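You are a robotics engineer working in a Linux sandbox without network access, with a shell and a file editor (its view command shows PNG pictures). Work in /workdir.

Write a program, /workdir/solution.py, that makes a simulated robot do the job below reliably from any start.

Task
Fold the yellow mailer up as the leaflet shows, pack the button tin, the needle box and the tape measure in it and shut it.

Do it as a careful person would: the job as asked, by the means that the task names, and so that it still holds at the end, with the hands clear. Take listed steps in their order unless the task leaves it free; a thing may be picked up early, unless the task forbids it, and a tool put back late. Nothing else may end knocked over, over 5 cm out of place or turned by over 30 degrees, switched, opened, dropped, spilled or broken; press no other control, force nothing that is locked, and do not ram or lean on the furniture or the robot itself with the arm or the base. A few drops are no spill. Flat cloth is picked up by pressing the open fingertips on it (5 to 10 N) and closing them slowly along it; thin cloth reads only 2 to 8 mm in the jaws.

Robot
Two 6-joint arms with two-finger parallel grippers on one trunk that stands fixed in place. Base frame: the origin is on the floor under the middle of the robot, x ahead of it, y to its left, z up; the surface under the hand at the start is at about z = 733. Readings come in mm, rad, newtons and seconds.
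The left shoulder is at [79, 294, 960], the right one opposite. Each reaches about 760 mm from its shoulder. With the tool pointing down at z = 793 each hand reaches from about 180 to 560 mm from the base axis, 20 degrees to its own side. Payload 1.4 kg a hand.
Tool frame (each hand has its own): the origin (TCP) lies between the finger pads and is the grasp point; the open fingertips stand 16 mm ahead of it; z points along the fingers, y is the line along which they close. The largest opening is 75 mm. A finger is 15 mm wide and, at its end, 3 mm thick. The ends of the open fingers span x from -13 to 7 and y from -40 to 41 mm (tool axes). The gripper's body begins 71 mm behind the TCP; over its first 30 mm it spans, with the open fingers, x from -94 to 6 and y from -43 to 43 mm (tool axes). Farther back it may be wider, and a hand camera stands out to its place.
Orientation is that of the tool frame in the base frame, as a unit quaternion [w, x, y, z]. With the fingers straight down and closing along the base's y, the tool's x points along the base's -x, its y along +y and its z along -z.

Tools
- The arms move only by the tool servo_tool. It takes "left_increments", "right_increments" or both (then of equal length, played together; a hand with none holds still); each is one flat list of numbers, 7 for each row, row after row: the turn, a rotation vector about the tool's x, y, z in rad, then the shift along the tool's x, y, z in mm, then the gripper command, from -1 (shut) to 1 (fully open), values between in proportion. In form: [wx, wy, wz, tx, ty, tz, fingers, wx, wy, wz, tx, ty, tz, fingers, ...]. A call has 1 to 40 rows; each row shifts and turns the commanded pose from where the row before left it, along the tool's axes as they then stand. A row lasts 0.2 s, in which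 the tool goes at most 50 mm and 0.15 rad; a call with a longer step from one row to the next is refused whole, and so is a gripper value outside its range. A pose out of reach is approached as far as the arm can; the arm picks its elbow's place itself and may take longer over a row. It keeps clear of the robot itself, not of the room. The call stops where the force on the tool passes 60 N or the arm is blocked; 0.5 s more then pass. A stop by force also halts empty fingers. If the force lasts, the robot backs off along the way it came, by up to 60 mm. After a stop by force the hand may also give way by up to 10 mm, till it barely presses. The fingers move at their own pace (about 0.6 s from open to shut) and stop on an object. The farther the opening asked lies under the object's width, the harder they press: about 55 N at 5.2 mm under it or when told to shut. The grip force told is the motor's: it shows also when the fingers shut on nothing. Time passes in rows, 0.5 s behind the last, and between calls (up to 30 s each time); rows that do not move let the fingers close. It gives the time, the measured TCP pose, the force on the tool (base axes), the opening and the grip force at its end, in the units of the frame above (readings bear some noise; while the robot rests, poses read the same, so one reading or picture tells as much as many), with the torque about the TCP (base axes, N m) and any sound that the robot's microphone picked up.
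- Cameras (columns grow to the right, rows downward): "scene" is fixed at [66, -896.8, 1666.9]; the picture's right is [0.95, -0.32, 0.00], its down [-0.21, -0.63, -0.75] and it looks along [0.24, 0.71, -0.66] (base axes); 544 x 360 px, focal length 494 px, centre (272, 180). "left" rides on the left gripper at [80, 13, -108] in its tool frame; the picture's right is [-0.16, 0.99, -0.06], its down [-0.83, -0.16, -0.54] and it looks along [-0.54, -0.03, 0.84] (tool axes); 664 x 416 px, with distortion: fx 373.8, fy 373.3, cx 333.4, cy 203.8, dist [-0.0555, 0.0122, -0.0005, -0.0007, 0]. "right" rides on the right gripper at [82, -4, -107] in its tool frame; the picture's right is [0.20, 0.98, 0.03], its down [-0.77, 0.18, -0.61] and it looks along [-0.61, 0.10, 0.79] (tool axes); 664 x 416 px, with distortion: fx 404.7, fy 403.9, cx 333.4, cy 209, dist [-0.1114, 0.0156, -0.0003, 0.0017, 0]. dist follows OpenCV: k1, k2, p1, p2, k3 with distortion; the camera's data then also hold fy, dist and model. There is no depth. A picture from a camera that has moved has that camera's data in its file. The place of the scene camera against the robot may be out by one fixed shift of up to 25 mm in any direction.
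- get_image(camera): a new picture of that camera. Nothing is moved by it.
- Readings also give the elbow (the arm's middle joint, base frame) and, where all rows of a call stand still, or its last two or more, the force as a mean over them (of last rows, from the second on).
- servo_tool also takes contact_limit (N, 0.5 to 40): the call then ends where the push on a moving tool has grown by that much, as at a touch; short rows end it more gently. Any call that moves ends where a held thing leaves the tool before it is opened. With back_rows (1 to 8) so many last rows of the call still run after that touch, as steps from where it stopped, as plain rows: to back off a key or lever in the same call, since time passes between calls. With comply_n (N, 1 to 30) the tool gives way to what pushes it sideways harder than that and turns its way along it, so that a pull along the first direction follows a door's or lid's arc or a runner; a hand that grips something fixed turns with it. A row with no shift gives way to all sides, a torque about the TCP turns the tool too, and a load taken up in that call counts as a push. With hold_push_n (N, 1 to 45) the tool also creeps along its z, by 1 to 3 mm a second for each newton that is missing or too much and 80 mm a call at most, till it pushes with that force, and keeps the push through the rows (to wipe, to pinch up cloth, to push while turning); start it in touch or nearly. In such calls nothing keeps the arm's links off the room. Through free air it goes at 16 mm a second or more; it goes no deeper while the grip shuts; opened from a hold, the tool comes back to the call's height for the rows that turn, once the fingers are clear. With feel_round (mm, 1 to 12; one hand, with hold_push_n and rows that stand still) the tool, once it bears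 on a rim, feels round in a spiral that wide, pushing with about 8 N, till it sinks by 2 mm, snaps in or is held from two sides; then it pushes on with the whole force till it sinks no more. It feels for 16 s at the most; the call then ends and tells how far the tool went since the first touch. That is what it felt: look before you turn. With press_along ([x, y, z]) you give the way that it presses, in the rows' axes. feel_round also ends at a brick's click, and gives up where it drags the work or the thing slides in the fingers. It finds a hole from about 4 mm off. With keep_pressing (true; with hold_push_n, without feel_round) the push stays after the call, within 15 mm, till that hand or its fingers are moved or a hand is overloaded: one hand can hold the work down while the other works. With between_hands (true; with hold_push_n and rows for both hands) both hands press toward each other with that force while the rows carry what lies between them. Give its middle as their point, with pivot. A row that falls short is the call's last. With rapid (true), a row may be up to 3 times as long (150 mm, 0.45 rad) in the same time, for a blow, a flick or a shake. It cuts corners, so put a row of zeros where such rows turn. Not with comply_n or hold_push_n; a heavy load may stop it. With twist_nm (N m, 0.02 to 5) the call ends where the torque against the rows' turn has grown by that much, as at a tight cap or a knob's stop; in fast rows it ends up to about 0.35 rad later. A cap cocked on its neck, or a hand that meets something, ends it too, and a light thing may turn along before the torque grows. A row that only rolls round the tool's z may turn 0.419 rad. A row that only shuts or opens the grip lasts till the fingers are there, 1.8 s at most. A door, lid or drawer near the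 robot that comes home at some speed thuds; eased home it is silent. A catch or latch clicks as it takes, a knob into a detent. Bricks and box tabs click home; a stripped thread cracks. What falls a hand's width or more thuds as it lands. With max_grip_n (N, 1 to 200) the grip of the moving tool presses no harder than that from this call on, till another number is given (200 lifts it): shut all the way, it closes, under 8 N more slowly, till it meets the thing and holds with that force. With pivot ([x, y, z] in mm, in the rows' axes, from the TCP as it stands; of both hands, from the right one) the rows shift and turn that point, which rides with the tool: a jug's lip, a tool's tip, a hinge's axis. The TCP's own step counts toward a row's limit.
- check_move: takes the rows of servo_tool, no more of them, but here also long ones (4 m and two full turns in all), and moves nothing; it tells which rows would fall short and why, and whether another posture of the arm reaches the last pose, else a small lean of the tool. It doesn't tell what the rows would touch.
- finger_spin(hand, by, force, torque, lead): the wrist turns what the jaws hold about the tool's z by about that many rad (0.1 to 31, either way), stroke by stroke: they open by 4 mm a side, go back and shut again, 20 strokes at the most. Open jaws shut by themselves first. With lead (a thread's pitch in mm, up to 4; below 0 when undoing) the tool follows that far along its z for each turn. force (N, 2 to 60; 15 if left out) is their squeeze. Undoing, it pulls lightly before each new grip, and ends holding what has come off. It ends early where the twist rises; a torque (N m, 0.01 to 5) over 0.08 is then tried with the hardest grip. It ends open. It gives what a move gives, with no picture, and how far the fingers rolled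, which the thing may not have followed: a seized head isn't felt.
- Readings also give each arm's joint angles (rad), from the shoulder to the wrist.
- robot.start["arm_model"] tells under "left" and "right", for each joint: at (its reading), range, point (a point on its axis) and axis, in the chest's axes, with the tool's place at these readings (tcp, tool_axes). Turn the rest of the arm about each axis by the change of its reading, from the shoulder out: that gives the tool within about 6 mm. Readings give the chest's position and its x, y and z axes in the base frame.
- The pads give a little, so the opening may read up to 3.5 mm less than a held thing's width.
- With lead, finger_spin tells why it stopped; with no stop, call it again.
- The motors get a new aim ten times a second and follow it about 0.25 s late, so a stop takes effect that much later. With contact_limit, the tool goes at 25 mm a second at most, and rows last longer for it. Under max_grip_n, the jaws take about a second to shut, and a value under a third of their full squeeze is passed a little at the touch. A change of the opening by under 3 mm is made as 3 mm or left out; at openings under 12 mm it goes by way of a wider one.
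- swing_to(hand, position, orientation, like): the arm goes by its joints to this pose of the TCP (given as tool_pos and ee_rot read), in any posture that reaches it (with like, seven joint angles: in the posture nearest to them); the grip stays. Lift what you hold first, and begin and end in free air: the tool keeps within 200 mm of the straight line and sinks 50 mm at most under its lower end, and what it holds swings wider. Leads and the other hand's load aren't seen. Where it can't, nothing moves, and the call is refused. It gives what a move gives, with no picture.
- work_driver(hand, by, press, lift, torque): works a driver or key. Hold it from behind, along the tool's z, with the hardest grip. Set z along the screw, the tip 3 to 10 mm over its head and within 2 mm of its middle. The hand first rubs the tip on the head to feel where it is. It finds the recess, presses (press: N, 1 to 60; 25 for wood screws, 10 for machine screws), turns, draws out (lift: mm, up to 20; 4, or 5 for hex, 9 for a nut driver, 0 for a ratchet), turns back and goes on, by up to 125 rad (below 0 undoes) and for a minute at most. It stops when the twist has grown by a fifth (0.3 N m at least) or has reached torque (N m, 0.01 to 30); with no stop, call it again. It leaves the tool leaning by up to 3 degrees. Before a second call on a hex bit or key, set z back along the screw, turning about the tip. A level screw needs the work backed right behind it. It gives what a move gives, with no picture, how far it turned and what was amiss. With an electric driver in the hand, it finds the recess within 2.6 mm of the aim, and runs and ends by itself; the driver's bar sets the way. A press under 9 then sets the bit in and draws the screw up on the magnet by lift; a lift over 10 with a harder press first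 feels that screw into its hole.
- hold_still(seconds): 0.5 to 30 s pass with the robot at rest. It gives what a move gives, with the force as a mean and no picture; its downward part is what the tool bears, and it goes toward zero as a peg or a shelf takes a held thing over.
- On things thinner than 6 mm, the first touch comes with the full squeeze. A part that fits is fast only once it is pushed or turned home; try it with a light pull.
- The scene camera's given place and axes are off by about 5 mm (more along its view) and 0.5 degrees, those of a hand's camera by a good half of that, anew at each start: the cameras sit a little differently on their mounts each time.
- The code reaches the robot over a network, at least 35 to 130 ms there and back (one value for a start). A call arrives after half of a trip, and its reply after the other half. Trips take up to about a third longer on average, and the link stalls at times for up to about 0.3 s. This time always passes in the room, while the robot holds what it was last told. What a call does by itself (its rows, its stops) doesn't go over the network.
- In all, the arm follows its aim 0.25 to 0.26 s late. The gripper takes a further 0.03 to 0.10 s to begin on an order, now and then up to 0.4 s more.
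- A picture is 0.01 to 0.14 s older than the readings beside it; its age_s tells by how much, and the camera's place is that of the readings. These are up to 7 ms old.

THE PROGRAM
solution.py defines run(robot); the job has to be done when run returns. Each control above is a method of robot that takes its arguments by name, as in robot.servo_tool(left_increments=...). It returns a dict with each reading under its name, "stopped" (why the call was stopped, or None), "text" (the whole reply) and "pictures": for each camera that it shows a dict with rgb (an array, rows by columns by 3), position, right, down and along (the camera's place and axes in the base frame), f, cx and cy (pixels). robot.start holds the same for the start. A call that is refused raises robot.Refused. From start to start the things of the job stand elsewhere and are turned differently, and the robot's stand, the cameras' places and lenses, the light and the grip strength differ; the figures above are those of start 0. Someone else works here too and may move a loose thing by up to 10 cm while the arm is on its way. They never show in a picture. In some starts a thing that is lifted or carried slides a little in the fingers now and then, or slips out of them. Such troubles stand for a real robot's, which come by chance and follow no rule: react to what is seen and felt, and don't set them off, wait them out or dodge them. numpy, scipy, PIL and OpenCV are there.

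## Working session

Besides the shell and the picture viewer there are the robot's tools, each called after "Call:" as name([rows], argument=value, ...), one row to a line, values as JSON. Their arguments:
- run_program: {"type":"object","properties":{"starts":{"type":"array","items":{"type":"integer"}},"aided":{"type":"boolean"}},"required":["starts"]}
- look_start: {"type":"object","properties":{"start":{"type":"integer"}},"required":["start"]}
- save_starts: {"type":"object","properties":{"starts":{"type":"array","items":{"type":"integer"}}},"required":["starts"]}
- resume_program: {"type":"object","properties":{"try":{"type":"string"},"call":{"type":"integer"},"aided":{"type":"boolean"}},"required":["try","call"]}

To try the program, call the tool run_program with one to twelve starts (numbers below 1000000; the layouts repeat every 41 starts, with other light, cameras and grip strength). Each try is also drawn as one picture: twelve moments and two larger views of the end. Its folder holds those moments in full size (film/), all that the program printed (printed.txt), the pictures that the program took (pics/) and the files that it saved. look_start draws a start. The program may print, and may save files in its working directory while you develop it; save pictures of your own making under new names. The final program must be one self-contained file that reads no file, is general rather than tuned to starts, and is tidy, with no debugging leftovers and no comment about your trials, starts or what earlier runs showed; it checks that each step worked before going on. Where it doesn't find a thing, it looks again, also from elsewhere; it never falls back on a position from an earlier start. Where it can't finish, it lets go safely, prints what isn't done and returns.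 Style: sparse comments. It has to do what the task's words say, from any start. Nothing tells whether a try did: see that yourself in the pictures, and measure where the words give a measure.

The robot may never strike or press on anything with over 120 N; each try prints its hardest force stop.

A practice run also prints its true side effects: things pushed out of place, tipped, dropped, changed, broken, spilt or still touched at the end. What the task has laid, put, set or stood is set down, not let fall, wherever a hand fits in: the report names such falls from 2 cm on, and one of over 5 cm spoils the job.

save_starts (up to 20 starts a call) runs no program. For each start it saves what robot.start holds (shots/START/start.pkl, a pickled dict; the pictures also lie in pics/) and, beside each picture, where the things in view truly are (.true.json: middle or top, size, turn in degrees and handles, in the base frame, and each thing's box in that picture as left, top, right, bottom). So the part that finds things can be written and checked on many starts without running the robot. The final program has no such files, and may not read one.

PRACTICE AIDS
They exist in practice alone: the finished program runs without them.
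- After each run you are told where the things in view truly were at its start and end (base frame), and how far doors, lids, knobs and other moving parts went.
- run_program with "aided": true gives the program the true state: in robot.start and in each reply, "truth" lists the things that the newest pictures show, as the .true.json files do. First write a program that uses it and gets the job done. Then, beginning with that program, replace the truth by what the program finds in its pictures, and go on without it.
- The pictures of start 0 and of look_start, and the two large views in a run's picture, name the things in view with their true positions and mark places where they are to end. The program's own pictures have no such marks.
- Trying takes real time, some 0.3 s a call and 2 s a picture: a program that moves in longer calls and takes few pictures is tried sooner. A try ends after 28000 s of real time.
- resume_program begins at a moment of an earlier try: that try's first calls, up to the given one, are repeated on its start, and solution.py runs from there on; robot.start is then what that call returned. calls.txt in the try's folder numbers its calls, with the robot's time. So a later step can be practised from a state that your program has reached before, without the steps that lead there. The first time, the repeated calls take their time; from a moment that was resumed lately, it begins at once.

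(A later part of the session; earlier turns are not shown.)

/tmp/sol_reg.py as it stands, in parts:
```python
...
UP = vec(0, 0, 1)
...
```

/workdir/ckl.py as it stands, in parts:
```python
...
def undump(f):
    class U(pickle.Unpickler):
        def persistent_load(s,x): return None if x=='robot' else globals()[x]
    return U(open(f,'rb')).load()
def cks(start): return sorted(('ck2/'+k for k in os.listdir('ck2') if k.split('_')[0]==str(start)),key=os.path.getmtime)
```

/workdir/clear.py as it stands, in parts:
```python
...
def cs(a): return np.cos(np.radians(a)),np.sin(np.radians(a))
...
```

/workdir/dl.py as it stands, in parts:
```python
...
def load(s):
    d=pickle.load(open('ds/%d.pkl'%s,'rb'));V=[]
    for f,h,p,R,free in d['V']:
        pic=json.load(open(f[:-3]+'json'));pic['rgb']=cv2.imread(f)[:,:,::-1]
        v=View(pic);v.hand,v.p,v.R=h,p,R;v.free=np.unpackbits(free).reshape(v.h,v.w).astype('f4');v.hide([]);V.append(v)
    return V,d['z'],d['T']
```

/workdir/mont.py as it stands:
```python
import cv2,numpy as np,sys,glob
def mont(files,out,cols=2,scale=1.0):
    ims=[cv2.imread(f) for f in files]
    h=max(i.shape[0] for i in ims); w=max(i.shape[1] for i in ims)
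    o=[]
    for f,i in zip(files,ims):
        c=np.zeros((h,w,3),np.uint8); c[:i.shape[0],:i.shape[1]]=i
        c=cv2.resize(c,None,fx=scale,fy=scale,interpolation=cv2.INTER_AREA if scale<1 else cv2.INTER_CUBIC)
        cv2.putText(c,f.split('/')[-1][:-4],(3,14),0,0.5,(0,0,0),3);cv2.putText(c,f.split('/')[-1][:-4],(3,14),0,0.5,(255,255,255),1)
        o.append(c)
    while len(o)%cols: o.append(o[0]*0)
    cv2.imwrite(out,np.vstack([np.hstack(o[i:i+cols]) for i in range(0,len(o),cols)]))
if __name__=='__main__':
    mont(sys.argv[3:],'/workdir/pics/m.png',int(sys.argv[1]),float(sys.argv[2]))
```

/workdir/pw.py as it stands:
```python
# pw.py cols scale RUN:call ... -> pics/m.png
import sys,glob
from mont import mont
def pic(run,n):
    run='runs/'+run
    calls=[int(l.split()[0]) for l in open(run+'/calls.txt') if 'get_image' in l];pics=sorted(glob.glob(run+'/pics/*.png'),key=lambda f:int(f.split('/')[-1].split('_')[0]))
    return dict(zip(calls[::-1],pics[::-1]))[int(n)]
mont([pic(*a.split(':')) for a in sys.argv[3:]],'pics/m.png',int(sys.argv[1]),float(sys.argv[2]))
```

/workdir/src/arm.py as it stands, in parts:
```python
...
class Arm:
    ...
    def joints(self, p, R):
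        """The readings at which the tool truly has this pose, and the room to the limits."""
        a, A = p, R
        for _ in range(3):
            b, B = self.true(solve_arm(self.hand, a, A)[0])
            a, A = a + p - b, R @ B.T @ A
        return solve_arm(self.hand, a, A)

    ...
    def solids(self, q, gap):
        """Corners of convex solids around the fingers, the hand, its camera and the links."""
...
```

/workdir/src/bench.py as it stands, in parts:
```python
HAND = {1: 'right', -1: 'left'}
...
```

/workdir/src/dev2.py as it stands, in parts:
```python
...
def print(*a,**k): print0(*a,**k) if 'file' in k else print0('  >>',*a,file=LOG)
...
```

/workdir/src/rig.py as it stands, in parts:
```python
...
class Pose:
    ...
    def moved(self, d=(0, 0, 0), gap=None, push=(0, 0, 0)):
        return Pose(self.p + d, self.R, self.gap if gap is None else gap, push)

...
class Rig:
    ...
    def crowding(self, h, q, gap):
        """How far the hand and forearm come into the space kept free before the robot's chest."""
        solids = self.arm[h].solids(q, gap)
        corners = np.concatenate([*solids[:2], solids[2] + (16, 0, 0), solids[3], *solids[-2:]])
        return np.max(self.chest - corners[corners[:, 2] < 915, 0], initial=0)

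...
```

View /workdir/pics/m.png

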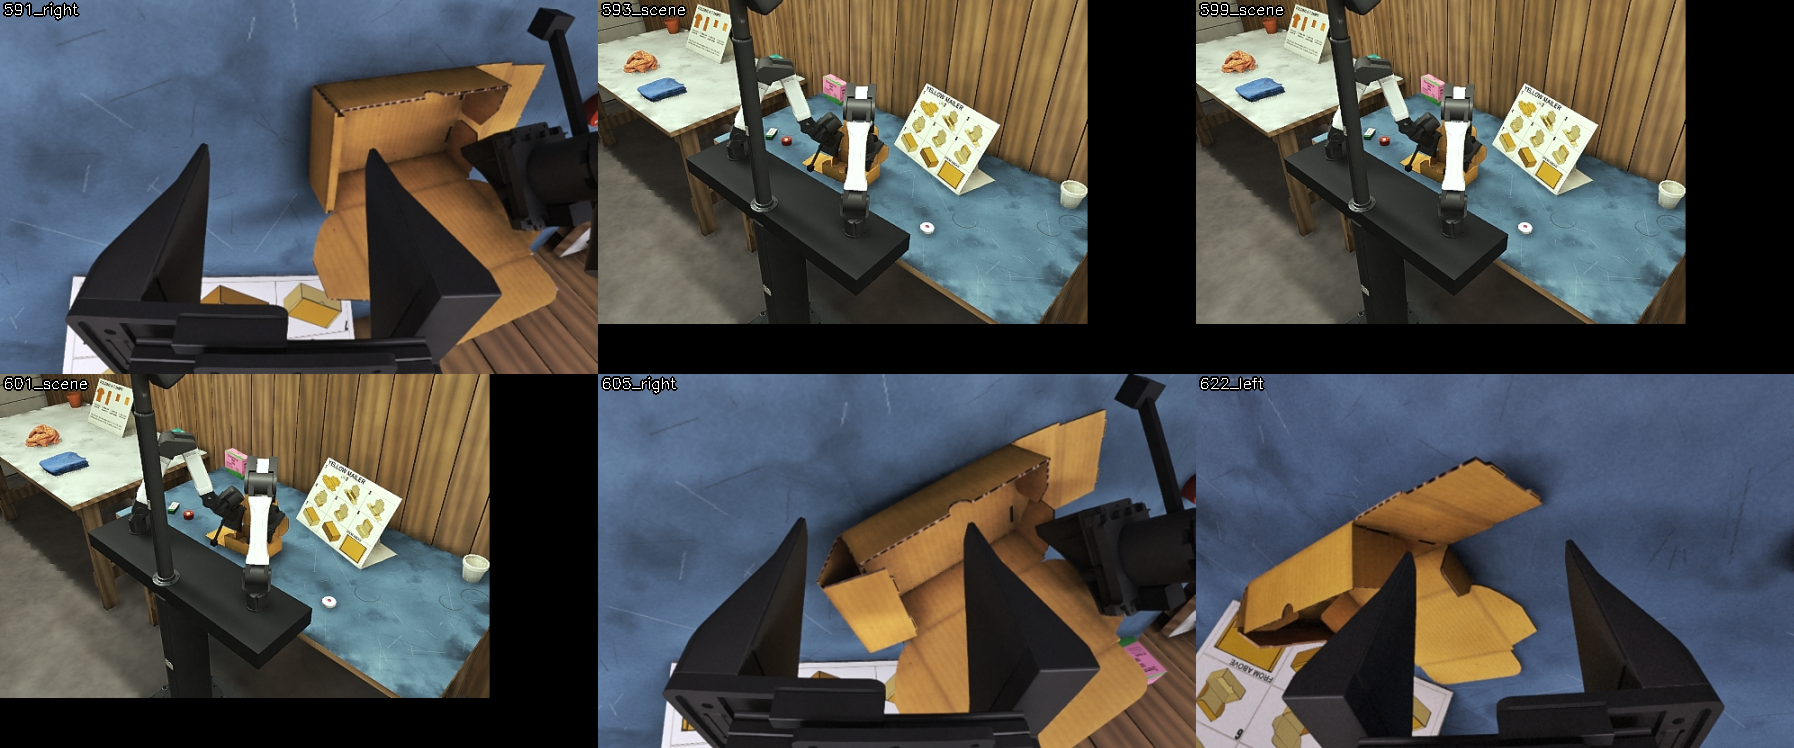

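```bash
cd /workdir; grep -h 'L[0-9]* T[0-9]* r(\|tuck_in' runs/110_start2/log.txt | cut -c1-140 | head -24; echo; grep -h 'L[0-9]* T[0-9]* r(\|tuck_in' runs/106_start2/log.txt | cut -c1-140 | head -40; cat src/track.py src/box.py
```

```text
 880 1289s   tuck_in+11.0: err(1,0,0)
 882 1290s   tuck_in+11.1: err(1,0,0)
 884 1291s   tuck_in+11.2: err(1,0,0)
 886 1292s   tuck_in+11.3: err(1,0,0)
 888 1293s   tuck_in+11.4: err(1,0,0)
 890 1294s   tuck_in+11.5: err(1,0,0)
 892 1295s   tuck_in+11.6: err(1,0,0)
 894 1297s   tuck_in+11.7: err(1,0,0)
 896 1298s   tuck_in+11.8: err(2,0,0)
 898 1299s   tuck_in+12.0: err(2,0,0)
 900 1300s   tuck_in+12.1: err(2,0,0)
 902 1301s   tuck_in+12.2: err(2,0,0)
 904 1302s   tuck_in+12.3: err(2,0,0)
 906 1303s   tuck_in+12.4: err(2,0,0)
 908 1305s   tuck_in+12.5: err(2,0,0)
 910 1306s   tuck_in+13.0: err(2,0,0)
    917 e(-1,0,2)P(0,0,-1) e(0,-1,-2)P(0,0,1) L3 T71 r(35,-5)(393,6,-87,0)
    920 e(-1,1,1)P(0,0,-2) e(0,0,0)P(-1,1,1) L7 T77 r(37,-4)(393,6,-87,0)
    923 e(-1,1,2)P(0,0,-2) e(0,0,0)P(-1,1,1) L12 T82 r(37,-5)(393,6,-87,0)
    926 e(-1,1,1)P(0,0,-3) e(0,0,0)P(-1,1,1) L18 T87 r(36,-5)(393,6,-87,0)
    929 e(0,-1,1)P(0,0,-3) e(0,0,0)P(-1,1,1) L24 T88 r(36,-6)(392,6,-87,0)
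    932 e(0,-3,-1)P(0,0,-3) e(0,0,0)P(-1,1,1) L31 T88 r(35,-6)(392,6,-87,0)
    935 e(1,-1,-1)P(0,1,-3) e(0,1,1)P(-1,1,1) L38 T88 r(32,-4)(396,6,-87,0)
    938 e(1,-1,-2)P(-1,1,-3) e(-1,2,1)P(-2,1,1) L44 T89 r(30,-2)(397,8,-87,0)

 843 1288s   tuck_in+11: b=89 err(2,0,0)
 847 1292s   tuck_in+12: err(2,0,0)
 851 1293s   tuck_in+13: err(2,0,0)
    858 e(-1,2,3)P(0,0,-1) e(0,-2,-2)P(0,0,1) L2 T67 r(35,-5)(401,4,-90,0)
    861 e(-1,1,1)P(0,0,-2) e(1,-1,0)P(-1,1,1) L7 T76 r(37,-4)(401,4,-90,0)
    864 e(-1,1,2)P(0,0,-2) e(0,0,2)P(-1,1,1) L12 T81 r(38,-4)(401,4,-90,0)
    867 e(-1,0,1)P(0,0,-3) e(2,-1,2)P(-1,1,0) L17 T86 r(38,-6)(400,4,-90,0)
    870 e(-1,-2,0)P(0,0,-3) e(-1,0,-1)P(-1,1,1) L24 T89 r(36,-7)(400,4,-90,0)
    873 e(1,-3,-2)P(0,0,-3) e(0,2,2)P(-1,1,1) L31 T89 r(34,-6)(402,3,-90,0)
    876 e(2,0,0)P(0,1,-3) e(-1,0,1)P(-1,0,0) L37 T89 r(31,-5)(405,2,-90,0)
    879 e(1,-1,-1)P(0,1,-2) e(0,1,1)P(0,0,0) L42 T89 r(32,-4)(406,3,-90,0)
    882 e(-2,-1,0)P(0,1,-3) e(1,2,0)P(-1,0,0) L49 T91 r(26,-1)(408,7,-90,0)
    885 e(0,-5,-2)P(0,1,-2) e(-1,2,-2)P(-1,-1,0) L57 T94 r(25,-1)(408,5,-89,0)
    888 e(3,-6,-5)P(0,3,-2) e(-1,5,2)P(-1,-2,1) L64 T99 r(23,2)(411,4,-87,0)
    891 e(3,-5,-6)P(0,5,-1) e(-2,5,2)P(0,-4,0) L63 T101 r(24,2)(411,4,-87,0)
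 894 1320s tuck_in 142 0.71: b=91 lid=63~68 tuck=102~104 box(410,1,-89) err(-5,-2,0) r e(2,-5,-5) P(0,5,-1) g38 l e(-2,6,2) P(0,-4,0) g0
    897 e(-1,-2,-2)P(0,5,-1) e(-2,5,2)P(0,-5,0) L66 T108 r(25,1)(411,5,-87,0)
    900 e(2,-2,-4)P(1,5,-1) e(-2,3,2)P(1,-6,-1) L71 T113 r(25,-1)(409,4,-86,0)
    903 e(3,-1,-2)P(1,5,1) e(0,0,0)P(3,-7,-2) L76 T117 r(25,-4)(406,3,-87,0)
    906 e(2,-2,-3)P(0,5,1) e(1,-1,0)P(2,-7,-2) L76 T118 r(25,-5)(405,3,-87,0)
 910 1332s   tuck_in+20: lid=78 tuck=99 RW=88 err(4,-1,1) r e(-1,5,-2) P(0,0,-3) g66


def survey_pattern():
    """A raster that tells the panels at each millimetre of the blank, and points along all their edges."""
    raster, rows = np.zeros((600, 600), np.int32), []
    outlines = [o[:, :2].astype('f4') for *_, o in PANELS.values()]
    for i, o in enumerate(outlines):
        inside = cv2.fillPoly(np.zeros((600, 600), 'u1'), [np.round(o + 300).astype('i4')], 1)
        raster |= cv2.dilate(inside, np.ones((3, 3))).astype('i4') << i
    slot = np.array([(-2.2, -12.15), (-2.2, 12.15), (2.2, 12.15), (2.2, -12.15)])
    for i, o in [*enumerate(outlines), *[(0, slot + (x, y)) for x in (-91.5, 91.5) for y in (-30.85, 30.85)]]:
        for a, b in zip(o, np.roll(o, -1, 0)):
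            n, (tx, ty) = int(np.linalg.norm(b - a) / 4), unit(b - a)
            for x, y in a + np.outer(np.arange(n) + 0.5, b - a) / max(n, 1):
                beyond = [j for j, other in enumerate(outlines)
                          if j != i and cv2.pointPolygonTest(other, (x + ty / 2, y - tx / 2), False) > 0]
                if not (abs(x) > 211 and 18 < abs(y) < 44):
                    rows.append((x, y, 0, ty, -tx, 0, i, (beyond + [i])[0]))
    rows = np.array(rows)
    return raster, rows[:, :3], rows[:, 3:6], rows[:, 6].astype(int), rows[:, 7].astype(int)


RASTER, EDGE, OUTWARD, OWNER, BEYOND = survey_pattern()
PLACE = ('x', 'y', 'yaw')
Fit = namedtuple('Fit', 'state views cover met share')


def origin(state):
    return vec(state['x'], state['y'], state['z'])


def frames(state):
    """The axes and shifts of all panels in the base frame."""
    R, t = map(np.array, zip(*fold(state).values()))
    M = rz(state['yaw'])
    return M @ R, t @ M.T + origin(state)


def carry(panels, owner, points):
    return np.einsum('nij,nj->ni', panels[0][owner], points) + panels[1][owner]


def shown_edges(view, panels):
    """The edge points that a view shows: flat place, panel, pixel, normal and kind.
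    The kind is 0 on the outline, 1 for a cut edge before card and 2 where card borders on card."""
    R, t = panels
    eye = np.einsum('kji,kj->ki', R, view.p - t)
    ray = eye[OWNER] - EDGE
    reach = np.linalg.norm(ray, axis=1)
    across, face, crease = (ray * OUTWARD).sum(1), np.sign(ray[:, 2]), OWNER != BEYOND
    round_off = (abs(ray[:, 2:]) * OUTWARD - np.outer(across * face, UP)) / np.hypot(across, ray[:, 2])[:, None]
    flat = EDGE + 1.5 * np.where(crease[:, None], round_off, np.outer(face, UP))
    X = carry(panels, OWNER, flat)
    uv, ok = view.project(X)
    ok &= (abs(ray[:, 2]) > 0.06 * reach) & ~(crease & (face * eye[BEYOND, 2] > 0))
    local = (X[None] - t[:, None]) @ R
    share = eye[:, None, 2] / (eye[:, None, 2] - local[..., 2] + 1e-9)
    cell = np.clip(eye[:, None, :2] + share[..., None] * (local - eye[:, None])[..., :2] + 300.5, 0, 599).astype(int)
    k = np.arange(len(R))[:, None]
    hit = (RASTER[cell[..., 1], cell[..., 0]] >> k & 1 > 0) & (k != OWNER) & (k != BEYOND) & (share > 0)
    ok &= ~(hit & (share < 1 - 1 / reach)).any(0)
    along = view.project(carry(panels, OWNER, flat + np.cross(UP, OUTWARD)))[0] - uv
    length = np.linalg.norm(along, axis=1) + 1e-9
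    ok &= length * reach > 0.3 * view.f[0]
    normal = along[:, ::-1] * (-1, 1) * (face / length)[:, None]
    kind = np.where(hit.any(0), 1 + (crease | (across < 0.3 * reach)), (OWNER == 0) & ~crease)
    return flat[ok], OWNER[ok], uv[ok], normal[ok], kind[ok]


def edge_strength(view, uv, normal, kind, radius):
    """How much each pixel along the normals looks like the card's edge."""
    steps = np.arange(-radius - 3, radius + 3.1, 0.5)
    grid = (uv[:, None] + normal[:, None] * steps[:, None]).astype('f4')
    rgb, card, free = (cv2.remap(layer, grid, None, cv2.INTER_LINEAR) for layer in (view.smooth, view.warm, view.free))
    jump = rgb[:, 4:-8] - rgb[:, 8:-4]
    fits = np.where((kind == 0)[:, None] & (card[:, 12:] > 0.5), 0.15, (jump[..., 0] > jump[..., 2]) | (kind == 2)[:, None])
    clear = np.minimum(free[:, :-12], free[:, 12:]) > 0.99
    return np.linalg.norm(jump, axis=2) / (rgb[:, :-12, 0] + 60) * fits * clear * card[:, :-12], steps[6:-6]


def silhouette(view, panels):
    uv = np.round(view.project(carry(panels, OWNER, EDGE))[0] * 8 - 4).clip(-3e4, 3e4).astype('i4')
    mask = np.zeros(view.votes.shape, 'u1')
    for outline in np.split(uv, np.flatnonzero(np.diff(OWNER)) + 1)[:-1]:
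        cv2.fillPoly(mask, [outline], 1, shift=4)
    return mask > 0


def likeness(views, state, slack):
    """Grows with the card that the model covers and with its edges that are met within slack pixels."""
    panels, total = frames(state), 0.0
    for view in views:
        total += view.votes[silhouette(view, panels)].sum() / 15
        if slack:
            _, _, uv, normal, kind = shown_edges(view, panels)
            if len(uv):
                strength, steps = edge_strength(view, uv, normal, kind, slack)
                met = (np.minimum(strength / 0.12, 1) * (1 - 0.5 * (steps / slack) ** 2)).max(1)
                total += (met - 0.35 * view.free[uv[:, 1].astype(int), uv[:, 0].astype(int)]).sum()
    return total


def climb(score, x, steps):
    """Hill climbing along each axis, with ever shorter steps."""
    x, best = np.array(x, float), score(x)
    for step in steps:
        for _ in range(12):
            trials = [x + sign * step * axis for axis in np.eye(len(x)) for sign in (1, -1)]
            values = [score(trial) for trial in trials]
            if max(values) <= best:
                break
            x, best = trials[np.argmax(values)], max(values)
    return x


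def search(views, state, ranges):
    """Tries the named creases through their ranges, all together and then one by one."""
    trials = [{**state, **{name: low + t * (high - low) for name, (low, high) in ranges.items()}}
              for t in np.linspace(0, 1, 25 * (len(ranges) > 1))]
    state = max([dict(state)] + trials, key=lambda trial: likeness(views, trial, 5))
    for _ in range(min(len(ranges), 2)):
        for name, (low, high) in ranges.items():
            state[name] = max(np.arange(low, high + 0.1, 2.5), key=lambda a: likeness(views, {**state, name: a}, 5))
    return state


def refine(views, state, spread, wobble=(0.7, 0.25), radii=(10, 7, 5, 3, 2.5, 2.5)):
    """Fits the named values and the cameras' poses to the edges; gives them with their covariance."""
    names = list(spread)
    prior = np.r_[list(spread.values()), np.tile(np.repeat(wobble, 3), len(views))]
    x = np.zeros(len(prior))

    def unpack(x):
        moved = {**state, **{k: state[k] + d for k, d in zip(names, x)}}
        return moved, [view.nudged(d) for view, d in zip(views, x[len(names):].reshape(-1, 6))]

    def misses(x):
        moved, cameras = unpack(x)
        panels = frames(moved)
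        return np.concatenate([((cameras[i].project(carry(panels, owner, flat))[0] - goal) * normal).sum(1)
                               for i, flat, owner, goal, normal in found] + [[]])

    for radius in radii:
        moved, cameras = unpack(x)
        found, expected = [], 1
        for i, view in enumerate(cameras):
            flat, owner, uv, normal, kind = shown_edges(view, frames(moved))
            if len(uv):
                strength, steps = edge_strength(view, uv, normal, kind, radius)
                peak = (np.sqrt(strength) * np.exp(-0.5 * (steps / radius) ** 2))[:, 1:-1]
                peak = (peak * (strength[:, 1:-1] >= np.maximum(strength[:, 2:], strength[:, :-2]))).argmax(1) + 1
                a, b, c = (strength[np.arange(len(uv)), peak + d] for d in (-1, 0, 1))
                ok = (b > 0.05) & (b >= np.maximum(a, c))
                goal = uv + normal * (steps[peak] + 0.25 * (c - a) / (2 * b - a - c + 1e-6))[:, None]
                found.append((i, flat[ok], owner[ok], goal[ok], normal[ok]))
                expected += view.free[uv[:, 1].astype(int), uv[:, 0].astype(int)].sum()
        miss = misses(x)
        J = np.array([(misses(x + 0.02 * axis) - miss) / 0.02 for axis in np.eye(len(x))]).T
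        step = np.zeros(len(x))
        for scale in radius * vec(1, 0.6, 0.4, 0.3, 0.3):
            weight = 0.5 / (1 + ((miss + J @ step) / scale) ** 2) ** 2
            cover = np.linalg.inv((J.T * weight) @ J + np.diag(prior ** -2.0))
            step = -cover @ ((J.T * weight) @ miss + x / prior ** 2)
        x = x + step
    met = (abs(miss + J @ step) < 1.5).sum()
    return Fit(*unpack(x), cover, met, met / expected)


def pattern():
    """The mailer's panels: parent, direction away from the crease, the crease's distance, outline."""
    def whole(*half):
        return [*half, *[(-x, y) for x, y in half[::-1]]]

    panels = {
        'base': (None, (0, 0), 0, whole((98.3, -59), (98.3, 59))),
        'front': ('base', (0, -1), 59, whole((4, -103.8), (8.5, -107.5), (10.5, -113.5), (95, -113.5), (95, -59))),
        'back': ('base', (0, 1), 59, whole((95, 59), (95, 114))),
        'lid': ('back', (0, 1), 114, whole((87, 114), (87, 228.7))),
        'tuck': ('lid', (0, 1), 228.7, whole((82, 228.7), (82, 257), (79.3, 267), (72, 274.3), (62, 277)))}
    ear = [(95, 62.3), (145.7, 62.3), (149, 66), (149, 95.7), (123.7, 109.7), (95, 111.7)]
    side = {
        'outer': ('base', 98.3, [(98.3, -60), (153.3, -60), (153.3, 60), (98.3, 60)]),
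        'top': ('outer', 153.3, [(153.3, -56), (160.1, -56), (160.1, 56), (153.3, 56)]),
        'inner': ('top', 160.1, [(160.1, -55.7), (211.7, -53), (211.7, 53), (160.1, 55.7)]),
        'back ear': ('back', 95, ear),
        'front ear': ('front', 95, [(x, -y) for x, y in ear[::-1]]),
        'wing': ('lid', 87, [(87, 116.7), (95, 118), (105, 124.3), (116.7, 138.3), (132, 165), (132, 205.7),
                             (87, 221.4)])}
    for hand, s in (('right', 1), ('left', -1)):
        for name, (parent, crease, outline) in side.items():
            panels[hand + ' ' + name] = (parent if parent in panels else hand + ' ' + parent, (s, 0), crease,
                                         [(s * x, y) for x, y in outline[::s]])
    return {k: (parent, vec(*u, 0), crease, np.c_[outline, np.zeros(len(outline))])
            for k, (parent, u, crease, outline) in panels.items()}


PANELS = pattern()
CREASES = [k for k in PANELS if k != 'base']
UP = vec(0, 0, 1)


def fold(angles):
    """For each panel the axes and shift that take its flat points into the mailer's frame."""
    out = {'base': (np.eye(3), vec(0, 0, 1.5))}
    for k in CREASES:
        parent, u, crease, _ = PANELS[k]
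        R, t = out[parent]
        H = turn(np.radians(angles.get(k, 0.0)) * vec(u[1], -u[0], 0))
        out[k] = R @ H, t + crease * R @ (u - H @ u)
    return out
```

```bash
cd /workdir; python3 pw.py 4 0.7 163_start115:944 163_start111:849 163_start111:899 162_start115:894  163_start115:945 163_start111:850 163_start111:900 162_start115:895; cp pics/m.png pics/m1.png; python3 - <<'E'
from mont import mont
d='runs/162_start103/pics/'
mont([d+f+'.png' for f in '061_left 066_left 092_left 098_left 103_left 160_left 165_left 220_left 224_left 276_left 281_left 331_right 775_left 785_left 814_left 816_left 827_left 840_left 844_left 879_left'.split()],'pics/m.png',5,0.55)
E
awk '$1>50 && $1<320{print $1,$2,$4}' runs/162_start103/calls.txt | grep get_image | tr '\n' ';'
```

```text
52 64.4 get_image;56 70.1 get_image;77 97.1 get_image;82 104.2 get_image;86 109.5 get_image;135 178.0 get_image;139 183.3 get_image;188 251.2 get_image;192 256.7 get_image;240 325.0 get_image;244 330.5 get_image;291 398.4 get_image;292 398.5 get_image;295 403.6 get_image;296 403.7 get_image;299 407.6 get_image;300 407.8 get_image;303 413.9 get_image;304 414.1 get_image;307 418.4 get_image;308 418.5 get_image;311 421.7 get_image;312 421.9 get_image;318 435.7 get_image;
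```

View /workdir/pics/m1.png

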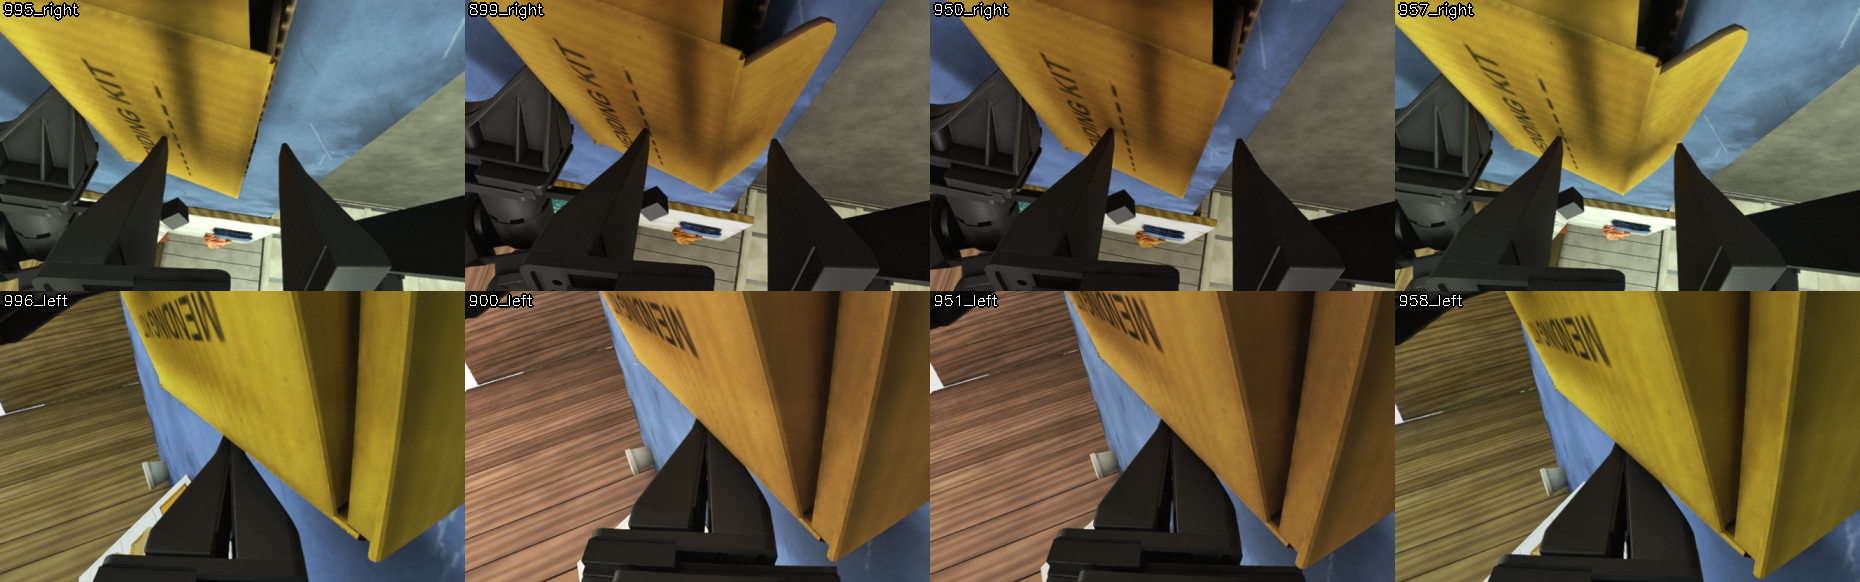

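View /workdir/pics/m.png

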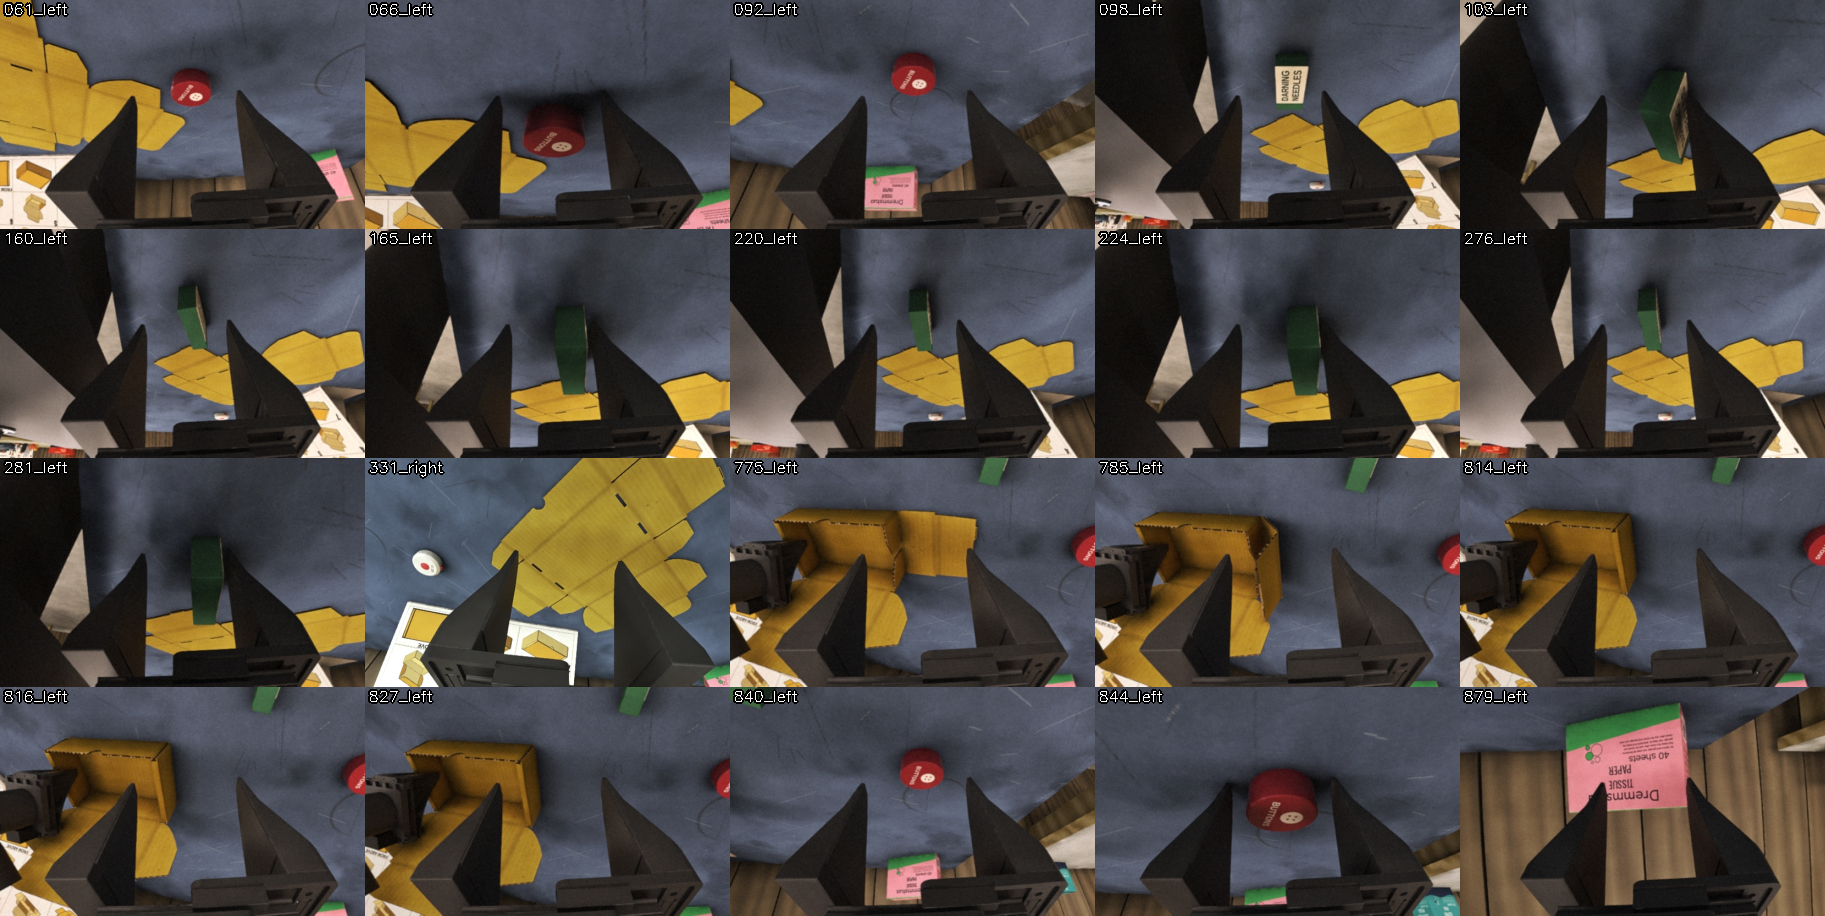

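```bash
cd /workdir; grep -h "out of reach" runs/1[3-6]*/log.txt | grep '^  !' | cut -c1-260 | sed 's/[0-9]\+/N/g' | sort | uniq -c | sort -rn | head -8; cat rep.py; cat c6.py; cat ckl.py; python3 - <<'E'
import json,numpy as np,cv2
d=json.load(open('start0/pics/000_scene.json'));print(d)
im=cv2.imread('start0/pics/000_scene.png');cv2.imwrite('pics/m.png',cv2.resize(im,None,fx=2,fy=2,interpolation=cv2.INTER_CUBIC))
E
```

```text
      7   ! N ["right hand out of reach, approached as far as the arm can: row N (row N: the arm would meet the robot's body; short by N.N mm and N.N rad)"]
def rep(f,*pairs):
    s=open(f).read()
    for a,b in zip(pairs[::2],pairs[1::2]):
        assert a in s,('MISSING',a)
        s=s.replace(a,b)
    open(f,'w').write(s)
from ckl import *
rng=np.random.default_rng(int(sys.argv[1]));seen=set();n=0;bad=[]
class Done(Exception): pass
for f in sorted(('ck2/'+k for k in os.listdir('ck2')),key=os.path.getmtime)[::-1][:1100]:
    j,i,d=undump(f);st=int(f[4:].split('_')[0])
    if i!=int(sys.argv[1]) or st%41 in seen or len(j.things)<3: continue
    seen.add(st%41);j.rig.chest=CHEST
    def pick(name,plan):
        c=plan(j.things[name])
        if c: raise Done(c)
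    j.pick=pick;j.inspect=lambda s,t,p:t;j.push=lambda p:None
    E=swept(j.box,j.box)
    sweep=E
    if i==1:
        stops=j.route(j.berth(WORK-8));sweep=np.concatenate([swept(a,b) for a,b in zip([j.box]+stops,stops)])
    for name,t in list(j.things.items()):
        if i==1 and not j.in_the_way(t.p,sweep): continue
        for _ in range(6):
            u=Thing(name,t.p+rz(rng.uniform(0,360))[0]*rng.uniform(40,100),t.yaw)
            if np.linalg.norm(E[:,:2]-u.p[:2],axis=1).min()<45 or j.table.depth(u.p)<35 or j.table.room(u.p)<35 or footprint(j.box)[int(u.p[0]/4),int((u.p[1]+700)/4)]: continue
            j.things[name]=u;n+=1;p=u.p.copy()
            try:
                if i==12 and j.stowing(u): continue
                j.put_aside(name,sweep)
            except Done as e:
                c=e.args[0]
                if i==12 and not by_edge(c[1]) and not j.stowing(c[3]): bad.append((st,name,p.round()[:2],'loop',c[3].p.round()))
            except Trouble as e: bad.append((st,name,p.round()[:2],int(u.yaw)))
        j.things[name]=t
print(i,len(seen),n,len(bad),*bad,sep='\n')
import pickle,os,sys
src=open('solution.py').read();exec(src.split('import pickle')[0])
def undump(f):
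    class U(pickle.Unpickler):
        def persistent_load(s,x): return None if x=='robot' else globals()[x]
    return U(open(f,'rb')).load()
def cks(start): return sorted(('ck2/'+k for k in os.listdir('ck2') if k.split('_')[0]==str(start)),key=os.path.getmtime)
{'position': [66.0, -896.8, 1666.9], 'right': [0.9484, -0.317, 0.0], 'down': [-0.2107, -0.6305, -0.747], 'along': [0.2368, 0.7085, -0.6648], 'f': 494.5, 'cx': 272.0, 'cy': 180.0, 'age_s': 0.084}
```

View /workdir/pics/m.png

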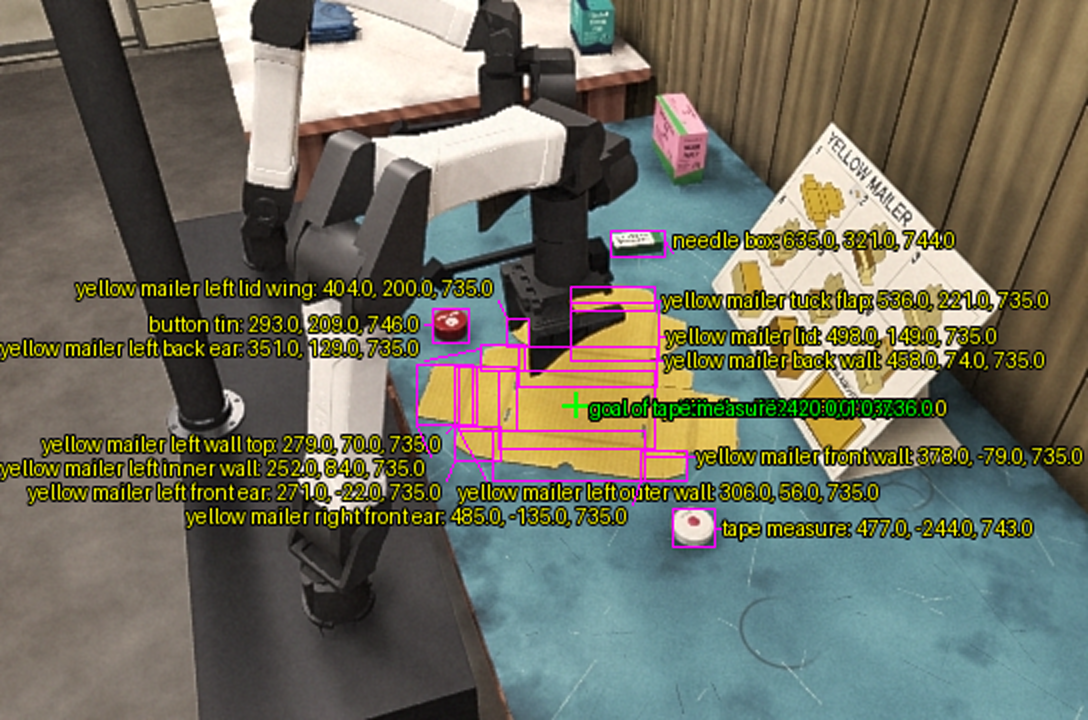

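```bash
cd /workdir; python3 - <<'E'
import json,numpy as np
d=json.load(open('start0/pics/000_scene.json'));A=np.array
for u,v in((475,687),(340,719),(178,217),(337,612)):
    r=A(d['along'])+A(d['right'])*(u/2-272)/494.5+A(d['down'])*(v/2-180)/494.5
    print([(A(d['position'])+r*(z-1666.9)/r[2]).round() for z in(880,900)])
E
awk '$1>290{printf "%s:%.1f%s ",$1,$2-p,substr($4,1,1)}{p=$2}' runs/162_start111/calls.txt; echo; echo; awk '$1>304&&$1<333{printf "%s:%.1f%s ",$1,$2-p,substr($4,1,1)}{p=$2}' runs/163_start111/calls.txt; python3 - <<'E'
from mont import mont
d='runs/162_start111/pics/'
mont([d+f+'.png' for f in '340_right 341_left 375_right 376_left 412_right 413_left'.split()],'pics/m.png',3,0.7)
E
```

```text
[array([ 153., -446.,  880.]), array([ 151., -458.,  900.])]
[array([  36., -439.,  880.]), array([  37., -450.,  900.])]
[array([-52., 399., 880.]), array([-49., 366., 900.])]
[array([  52., -332.,  880.]), array([  52., -346.,  900.])]
291:1.2s 292:1.0s 293:4.2s 294:1.1h 295:0.1g 296:0.2g 297:4.9s 298:1.1h 299:0.1g 300:0.2g 301:5.4s 302:4.2s 303:2.6s 304:0.9s 305:1.0s 306:1.0s 307:1.0s 308:1.0s 309:1.0s 310:1.0s 311:1.0s 312:1.0s 313:0.8s 314:6.6h 315:2.0s 316:1.4s 317:1.0s 318:2.3s 319:1.2s 320:1.5s 321:1.3s 322:1.6s 323:3.6s 324:1.6s 325:1.6s 326:1.4s 327:3.5s 328:0.8s 329:0.8s 330:0.8s 331:1.1h 332:0.1g 333:0.1g 334:5.4s 335:4.2s 336:2.7s 337:1.0s 338:0.8s 339:0.9s 340:0.8s 341:0.8s 342:0.8s 343:0.8s 344:0.8s 345:0.8s 346:0.8s 347:0.8s 348:0.8s 349:6.6h 350:2.0s 351:1.4s 352:1.0s 353:2.2s 354:1.2s 355:1.6s 356:1.3s 357:1.6s 358:3.6s 359:1.6s 360:1.6s 361:1.4s 362:3.6s 363:0.7s 364:0.9s 365:0.8s 366:1.0h 367:0.1g 368:0.2g 369:5.4s 370:4.2s 371:2.6s 372:1.0s 373:0.8s 374:0.8s 375:0.8s 376:0.8s 377:0.9s 378:0.8s 379:0.9s 380:0.8s 381:0.8s 382:0.8s 383:0.9s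 384:6.5h 385:2.3s 386:1.4s 387:1.0s 388:2.2s 389:1.2s 390:1.6s 391:1.2s 392:1.6s 393:3.6s 394:1.6s 395:1.6s 396:1.4s 397:3.5s 398:0.8s 399:0.7s 

305:0.8s 306:1.1h 307:0.1g 308:0.2g 309:5.4s 310:4.0s 311:2.6s 312:0.8s 313:1.0s 314:1.1s 315:1.0s 316:1.0s 317:1.0s 318:1.1s 319:1.0s 320:1.0s 321:0.8s 322:6.6h 323:2.0s 324:1.4s 325:3.8s 326:2.8s 327:3.4s 328:1.2h 329:0.1g 330:0.1g 331:2.5g 332:1.1h 
```

View /workdir/pics/m.png

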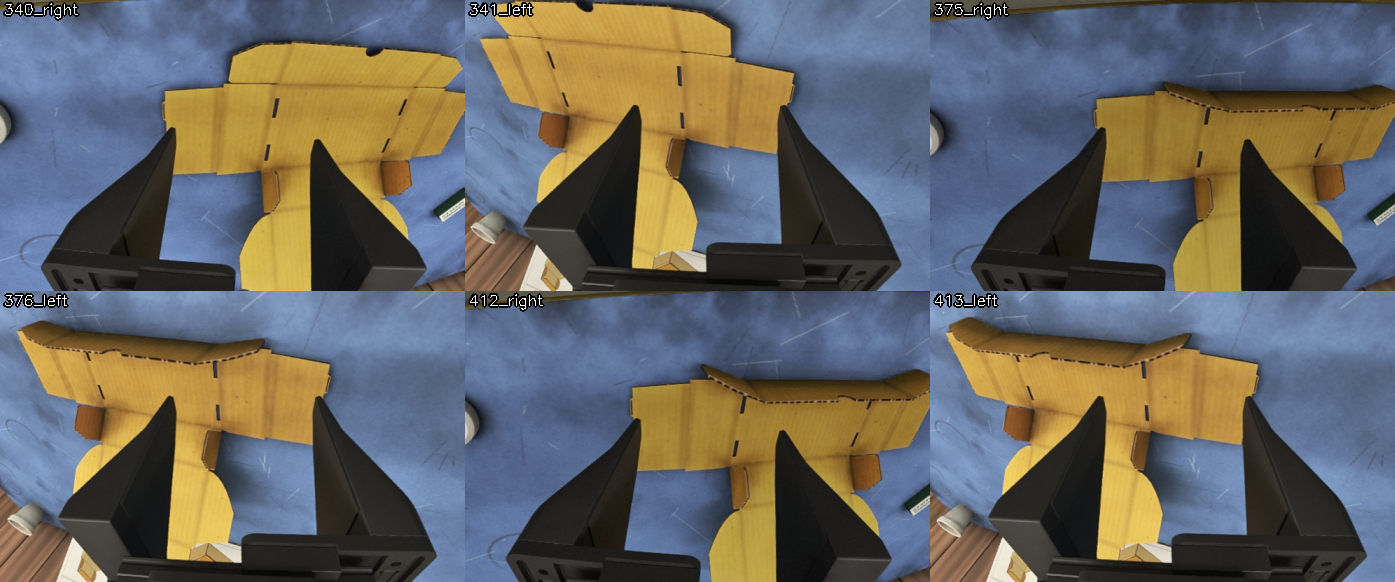

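```bash
cd /workdir; cat src/arm.py | sed -n 1,60p; cat > t61.py <<'E'
from ckl import *
for f in cks(111):
    j,i,d=undump(f)
    if i==7: break
s=1;self=j;print(j.box['x'],j.box['y'],j.box['z'],j.box['yaw'])
def face(a, r=44):
    c, n = cs(a)
    for tilt in range(38, 26, -1):
        axes = 0, np.interp(a, (50, 110), (90, 115)), tilt
        pose = self.pose(s, (22, -59 - r * c - 4 * n, 1.5 + r * n - 4 * c), axes)
        if self.rig.crowding(HAND[s], self.rig.joints(HAND[s], pose)[0], 0) < 14:
            break
    return pose,tilt
j.rig.chest=166
L=self.pose(-1,(0,37,4),(0,180,42),32,push=(0,-3,-26))
ql=j.rig.joints('left',L)[0]
for a in(20,60,75,85,110,154):
    p,t=face(a)
    for z in(0,100+j.box['z']-p.p[2]):
        q,room=j.rig.joints('right',p.moved(z*UP));S=j.rig.arm['right'].solids(q,0);SL=j.rig.arm['left'].solids(ql,32)
        print(a,t,round(z),'room %.2f'%room,'crowd %.0f'%j.rig.crowding('right',q,0),[ (k.min(0)[[0,2]].round().astype(int).tolist()) for k in S], min((round(np.linalg.norm(a_[:,None]-b_[None],axis=2).min()),i,k) for i,a_ in enumerate(S) for k,b_ in enumerate(SL)))
E
python3 t61.py; head -30 clear.py
```

```text
# Expected size of an arm's reading errors: joint zeros, gains and sags (deg), link lengths,
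# base shift and lean, tool shift, camera shift and lean.
ERRORS = np.r_[[2.5] * 6, [0.6] * 6, [0.5] * 6, [1.5] * 3, [8] * 3, [0.8] * 3, [1] * 3, [3] * 3, [0.4] * 3]
DRAG = np.radians([0.11, 0.45, 0.42, 0.28, 0.26, 0.26])
STIFFNESS = vec(78, 78, 78, 10.5, 10.5, 10) * 1000
FLEX = vec(0.25, 0.08, 0.08, 0.07, 0.07, 0.12)


class Arm:
    """Relates what an arm's motors read to where its tool truly is."""

    def __init__(self, hand):
        self.hand = hand
        self.errors = np.zeros(len(ERRORS))

    def terms(self, q):
        P, A, _, R = chain(self.hand, q)
        spots = np.array([(P[1] + P[2]) / 2, (P[2] + P[3]) / 2, (P[3] + P[4]) / 2,
                          P[4] + 30 * R[:, 2], P[4] + 80 * R[:, 2]])
        weight = vec(13.7, 9.8, 4.4, 3.9, 6.9) / 1000
        lever = np.array([weight[max(j - 1, 0):] @ (spots[max(j - 1, 0):] - P[j]) for j in range(6)])
        load = (lever[:, 0] * A[:, 1] - lever[:, 1] * A[:, 0]) / vec(1, 8, 6, 1, 1, 1)
        return np.array([np.ones(6), q - vec(0.6, 0.7, 1.5, 0.7, 1.57, 0), load - vec(0, 0.8, 0.8, 0, 0, 0)])

    def true(self, q, errors=None, terms=None):
        e = self.errors if errors is None else errors
        terms = self.terms(q) if terms is None else terms
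        P, _, p, R = chain(self.hand, q + np.radians((e[:18].reshape(3, 6) * terms).sum(0)))
        p = p + (e[18:21] / vec(264, FORE, 74)) @ (P[2:5] - P[1:4]) + R @ e[27:30]
        B = turn(np.radians(e[24:27]))
        return B @ (p - vec(400, 0, 750)) + vec(400, 0, 750) + e[21:24], B @ R

    def joints(self, p, R):
        """The readings at which the tool truly has this pose, and the room to the limits."""
        a, A = p, R
        for _ in range(3):
            b, B = self.true(solve_arm(self.hand, a, A)[0])
            a, A = a + p - b, R @ B.T @ A
        return solve_arm(self.hand, a, A)

    def camera(self, q, mount, errors=None, terms=None):
        e = self.errors if errors is None else errors
        p, R = self.true(q, e, terms)
        return p + R @ (mount[0] + e[30:33]), R @ turn(np.radians(e[33:])) @ mount[1]

    def solids(self, q, gap):
        """Corners of convex solids around the fingers, the hand, its camera and the links."""
        p, R = self.true(q)
        finger = np.array([(x, gap / 2 + y, z) for z, back, thick in ((16, -6, 3), (-32, -50, 20), (-58, -92, 27))
                           for x in (6, back) for y in (0, thick)])
        cube = np.array([(x, y, z) for x in (-1, 1) for y in (-1, 1) for z in (-1, 1)])
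        parts = [finger, finger * (1, -1, 1), cube * (50, 70, 20) + (-44, 0, -79), cube * 15 + (88, 0, -122)]
        P = chain(self.hand, q)[0]
        ends = [*P[1:5], p + R @ vec(-44, 0, -110)]
        ball = np.r_[np.eye(3), -np.eye(3), cube / 3 ** 0.5]
        return [part @ R.T + p for part in parts] + [np.r_[a + 48 * ball, b + 44 * ball] for a, b in zip(ends, ends[1:])]
430.8635184860234 -2.196446115811246 724.0780129624983 -89.51589260523667
20 38 0 room 0.97 crowd 0 [[262, 735], [283, 737], [203, 753], [224, 825], [21, 912], [97, 916], [165, 846], [176, 792]] (61, 2, 2)
20 38 87 room 0.97 crowd 0 [[262, 822], [283, 824], [203, 840], [224, 912], [21, 912], [73, 1003], [166, 933], [177, 879]] (70, 1, 2)
60 38 0 room 0.97 crowd 0 [[278, 760], [299, 761], [219, 778], [243, 845], [22, 912], [97, 940], [179, 872], [193, 819]] (47, 2, 2)
60 38 62 room 1.02 crowd 0 [[278, 822], [299, 824], [219, 840], [243, 907], [22, 912], [78, 1003], [179, 935], [194, 881]] (53, 1, 2)
75 38 0 room 0.93 crowd 0 [[286, 765], [308, 766], [227, 783], [256, 843], [23, 912], [99, 946], [186, 880], [204, 827]] (42, 2, 2)
75 38 57 room 0.98 crowd 0 [[286, 822], [308, 823], [227, 840], [256, 900], [23, 912], [79, 1003], [186, 937], [205, 884]] (44, 1, 2)
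85 38 0 room 0.91 crowd 0 [[293, 766], [315, 768], [234, 786], [266, 841], [23, 912], [101, 948], [192, 883], [213, 831]] (39, 2, 2)
85 38 55 room 0.96 crowd 0 [[293, 821], [315, 823], [234, 841], [266, 896], [23, 912], [80, 1003], [193, 939], [213, 886]] (38, 1, 2)
110 38 0 room 0.88 crowd 0 [[312, 765], [334, 767], [253, 787], [292, 830], [25, 912], [110, 948], [211, 886], [238, 835]] (38, 2, 2)
110 38 56 room 0.93 crowd 0 [[312, 821], [334, 823], [253, 843], [292, 886], [25, 912], [86, 1004], [212, 943], [238, 891]] (23, 1, 2)
154 38 0 room 0.95 crowd 0 [[338, 745], [360, 747], [280, 767], [319, 810], [26, 912], [132, 927], [236, 866], [264, 815]] (22, 2, 7)
154 38 76 room 1.01 crowd 0 [[338, 821], [360, 823], [280, 843], [319, 886], [26, 912], [99, 1003], [236, 942], [265, 891]] (11, 1, 2)
exec(open('reach.py').read()+open('src/box.py').read())
from scipy.spatial import cKDTree
np.set_printoptions(precision=1,suppress=True,linewidth=200)
PTS={}
for k,(_,_,_,o) in PANELS.items():
    c=o[:,:2].astype('f4');g=[(x,y,0) for x in np.arange(c[:,0].min(),c[:,0].max(),4) for y in np.arange(c[:,1].min(),c[:,1].max(),4) if cv2.pointPolygonTest(c,(float(x),float(y)),False)>0]
    g+=[a+(b-a)*t for a,b in zip(o,np.roll(o,1,0)) for t in np.linspace(0,1,int(np.linalg.norm(a-b)/2)+2)]
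    PTS[k]=np.array(g)
def bx(X,lo,hi):
    d=np.maximum(vec(*lo)-X,X-vec(*hi));return np.linalg.norm(np.maximum(d,0),axis=1)+np.minimum(d.max(1),0)
def sdf(X,gap):
    x,y,z=X.T;y=abs(y)-gap/2
    t=np.interp(-z,[-16,5,50,71],[2.5,7,25,25]);xb=np.interp(-z,[-16,32,48],[-6,-50,-92])
    d=np.stack([z-16,-71-z,x-6,(xb-x)*.72,-y,(y-t)*.95],1)
    f=np.linalg.norm(np.maximum(d,0),axis=1)+np.minimum(d.max(1),0)
    return dict(fin=f,body=bx(X,(-94,-43,-101),(6,43,-71)),wrist=bx(X,(-76,-32,-200),(-12,32,-100)),cam=bx(X,(0,-15,-135),(101,15,-107)))
def clear(p,st,ang,gap=0,skip=(),lim=8,pad=(0,0,0)):
    R=stance(*st) if isinstance(st,tuple) else st;t=vec(*p)-R[:,1]*np.sign(R[:,1]@vec(*pad))*gap/2-R@TIP;o={}
    for k,(A,b) in fold(ang).items():
        X=(PTS[k]@A.T+b-t)@R
        if k in skip: X=X[X[:,2]<0]
        if len(X):
          for n,d in sdf(X,gap).items():
            if d.min()-1.5<lim:o[k+'/'+n]=round(d.min()-1.5)
    M=rz(-90);c=cloud('right',vec(400,0,735)+M@t,M@R,gap);c=c[((c-vec(400,0,735)-M@t)@M@R)[:,2]<-10]
    if c[:,2].min()-735<lim:o['table']=round(c[:,2].min()-735)
    return o
def cs(a): return np.cos(np.radians(a)),np.sin(np.radians(a))
def chk(p,st,ang,gap=0,skip=(),X=(335,370,400,440),cy=0,pad=(0,0,0)):
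    R=stance(*st) if isinstance(st,tuple) else st
```

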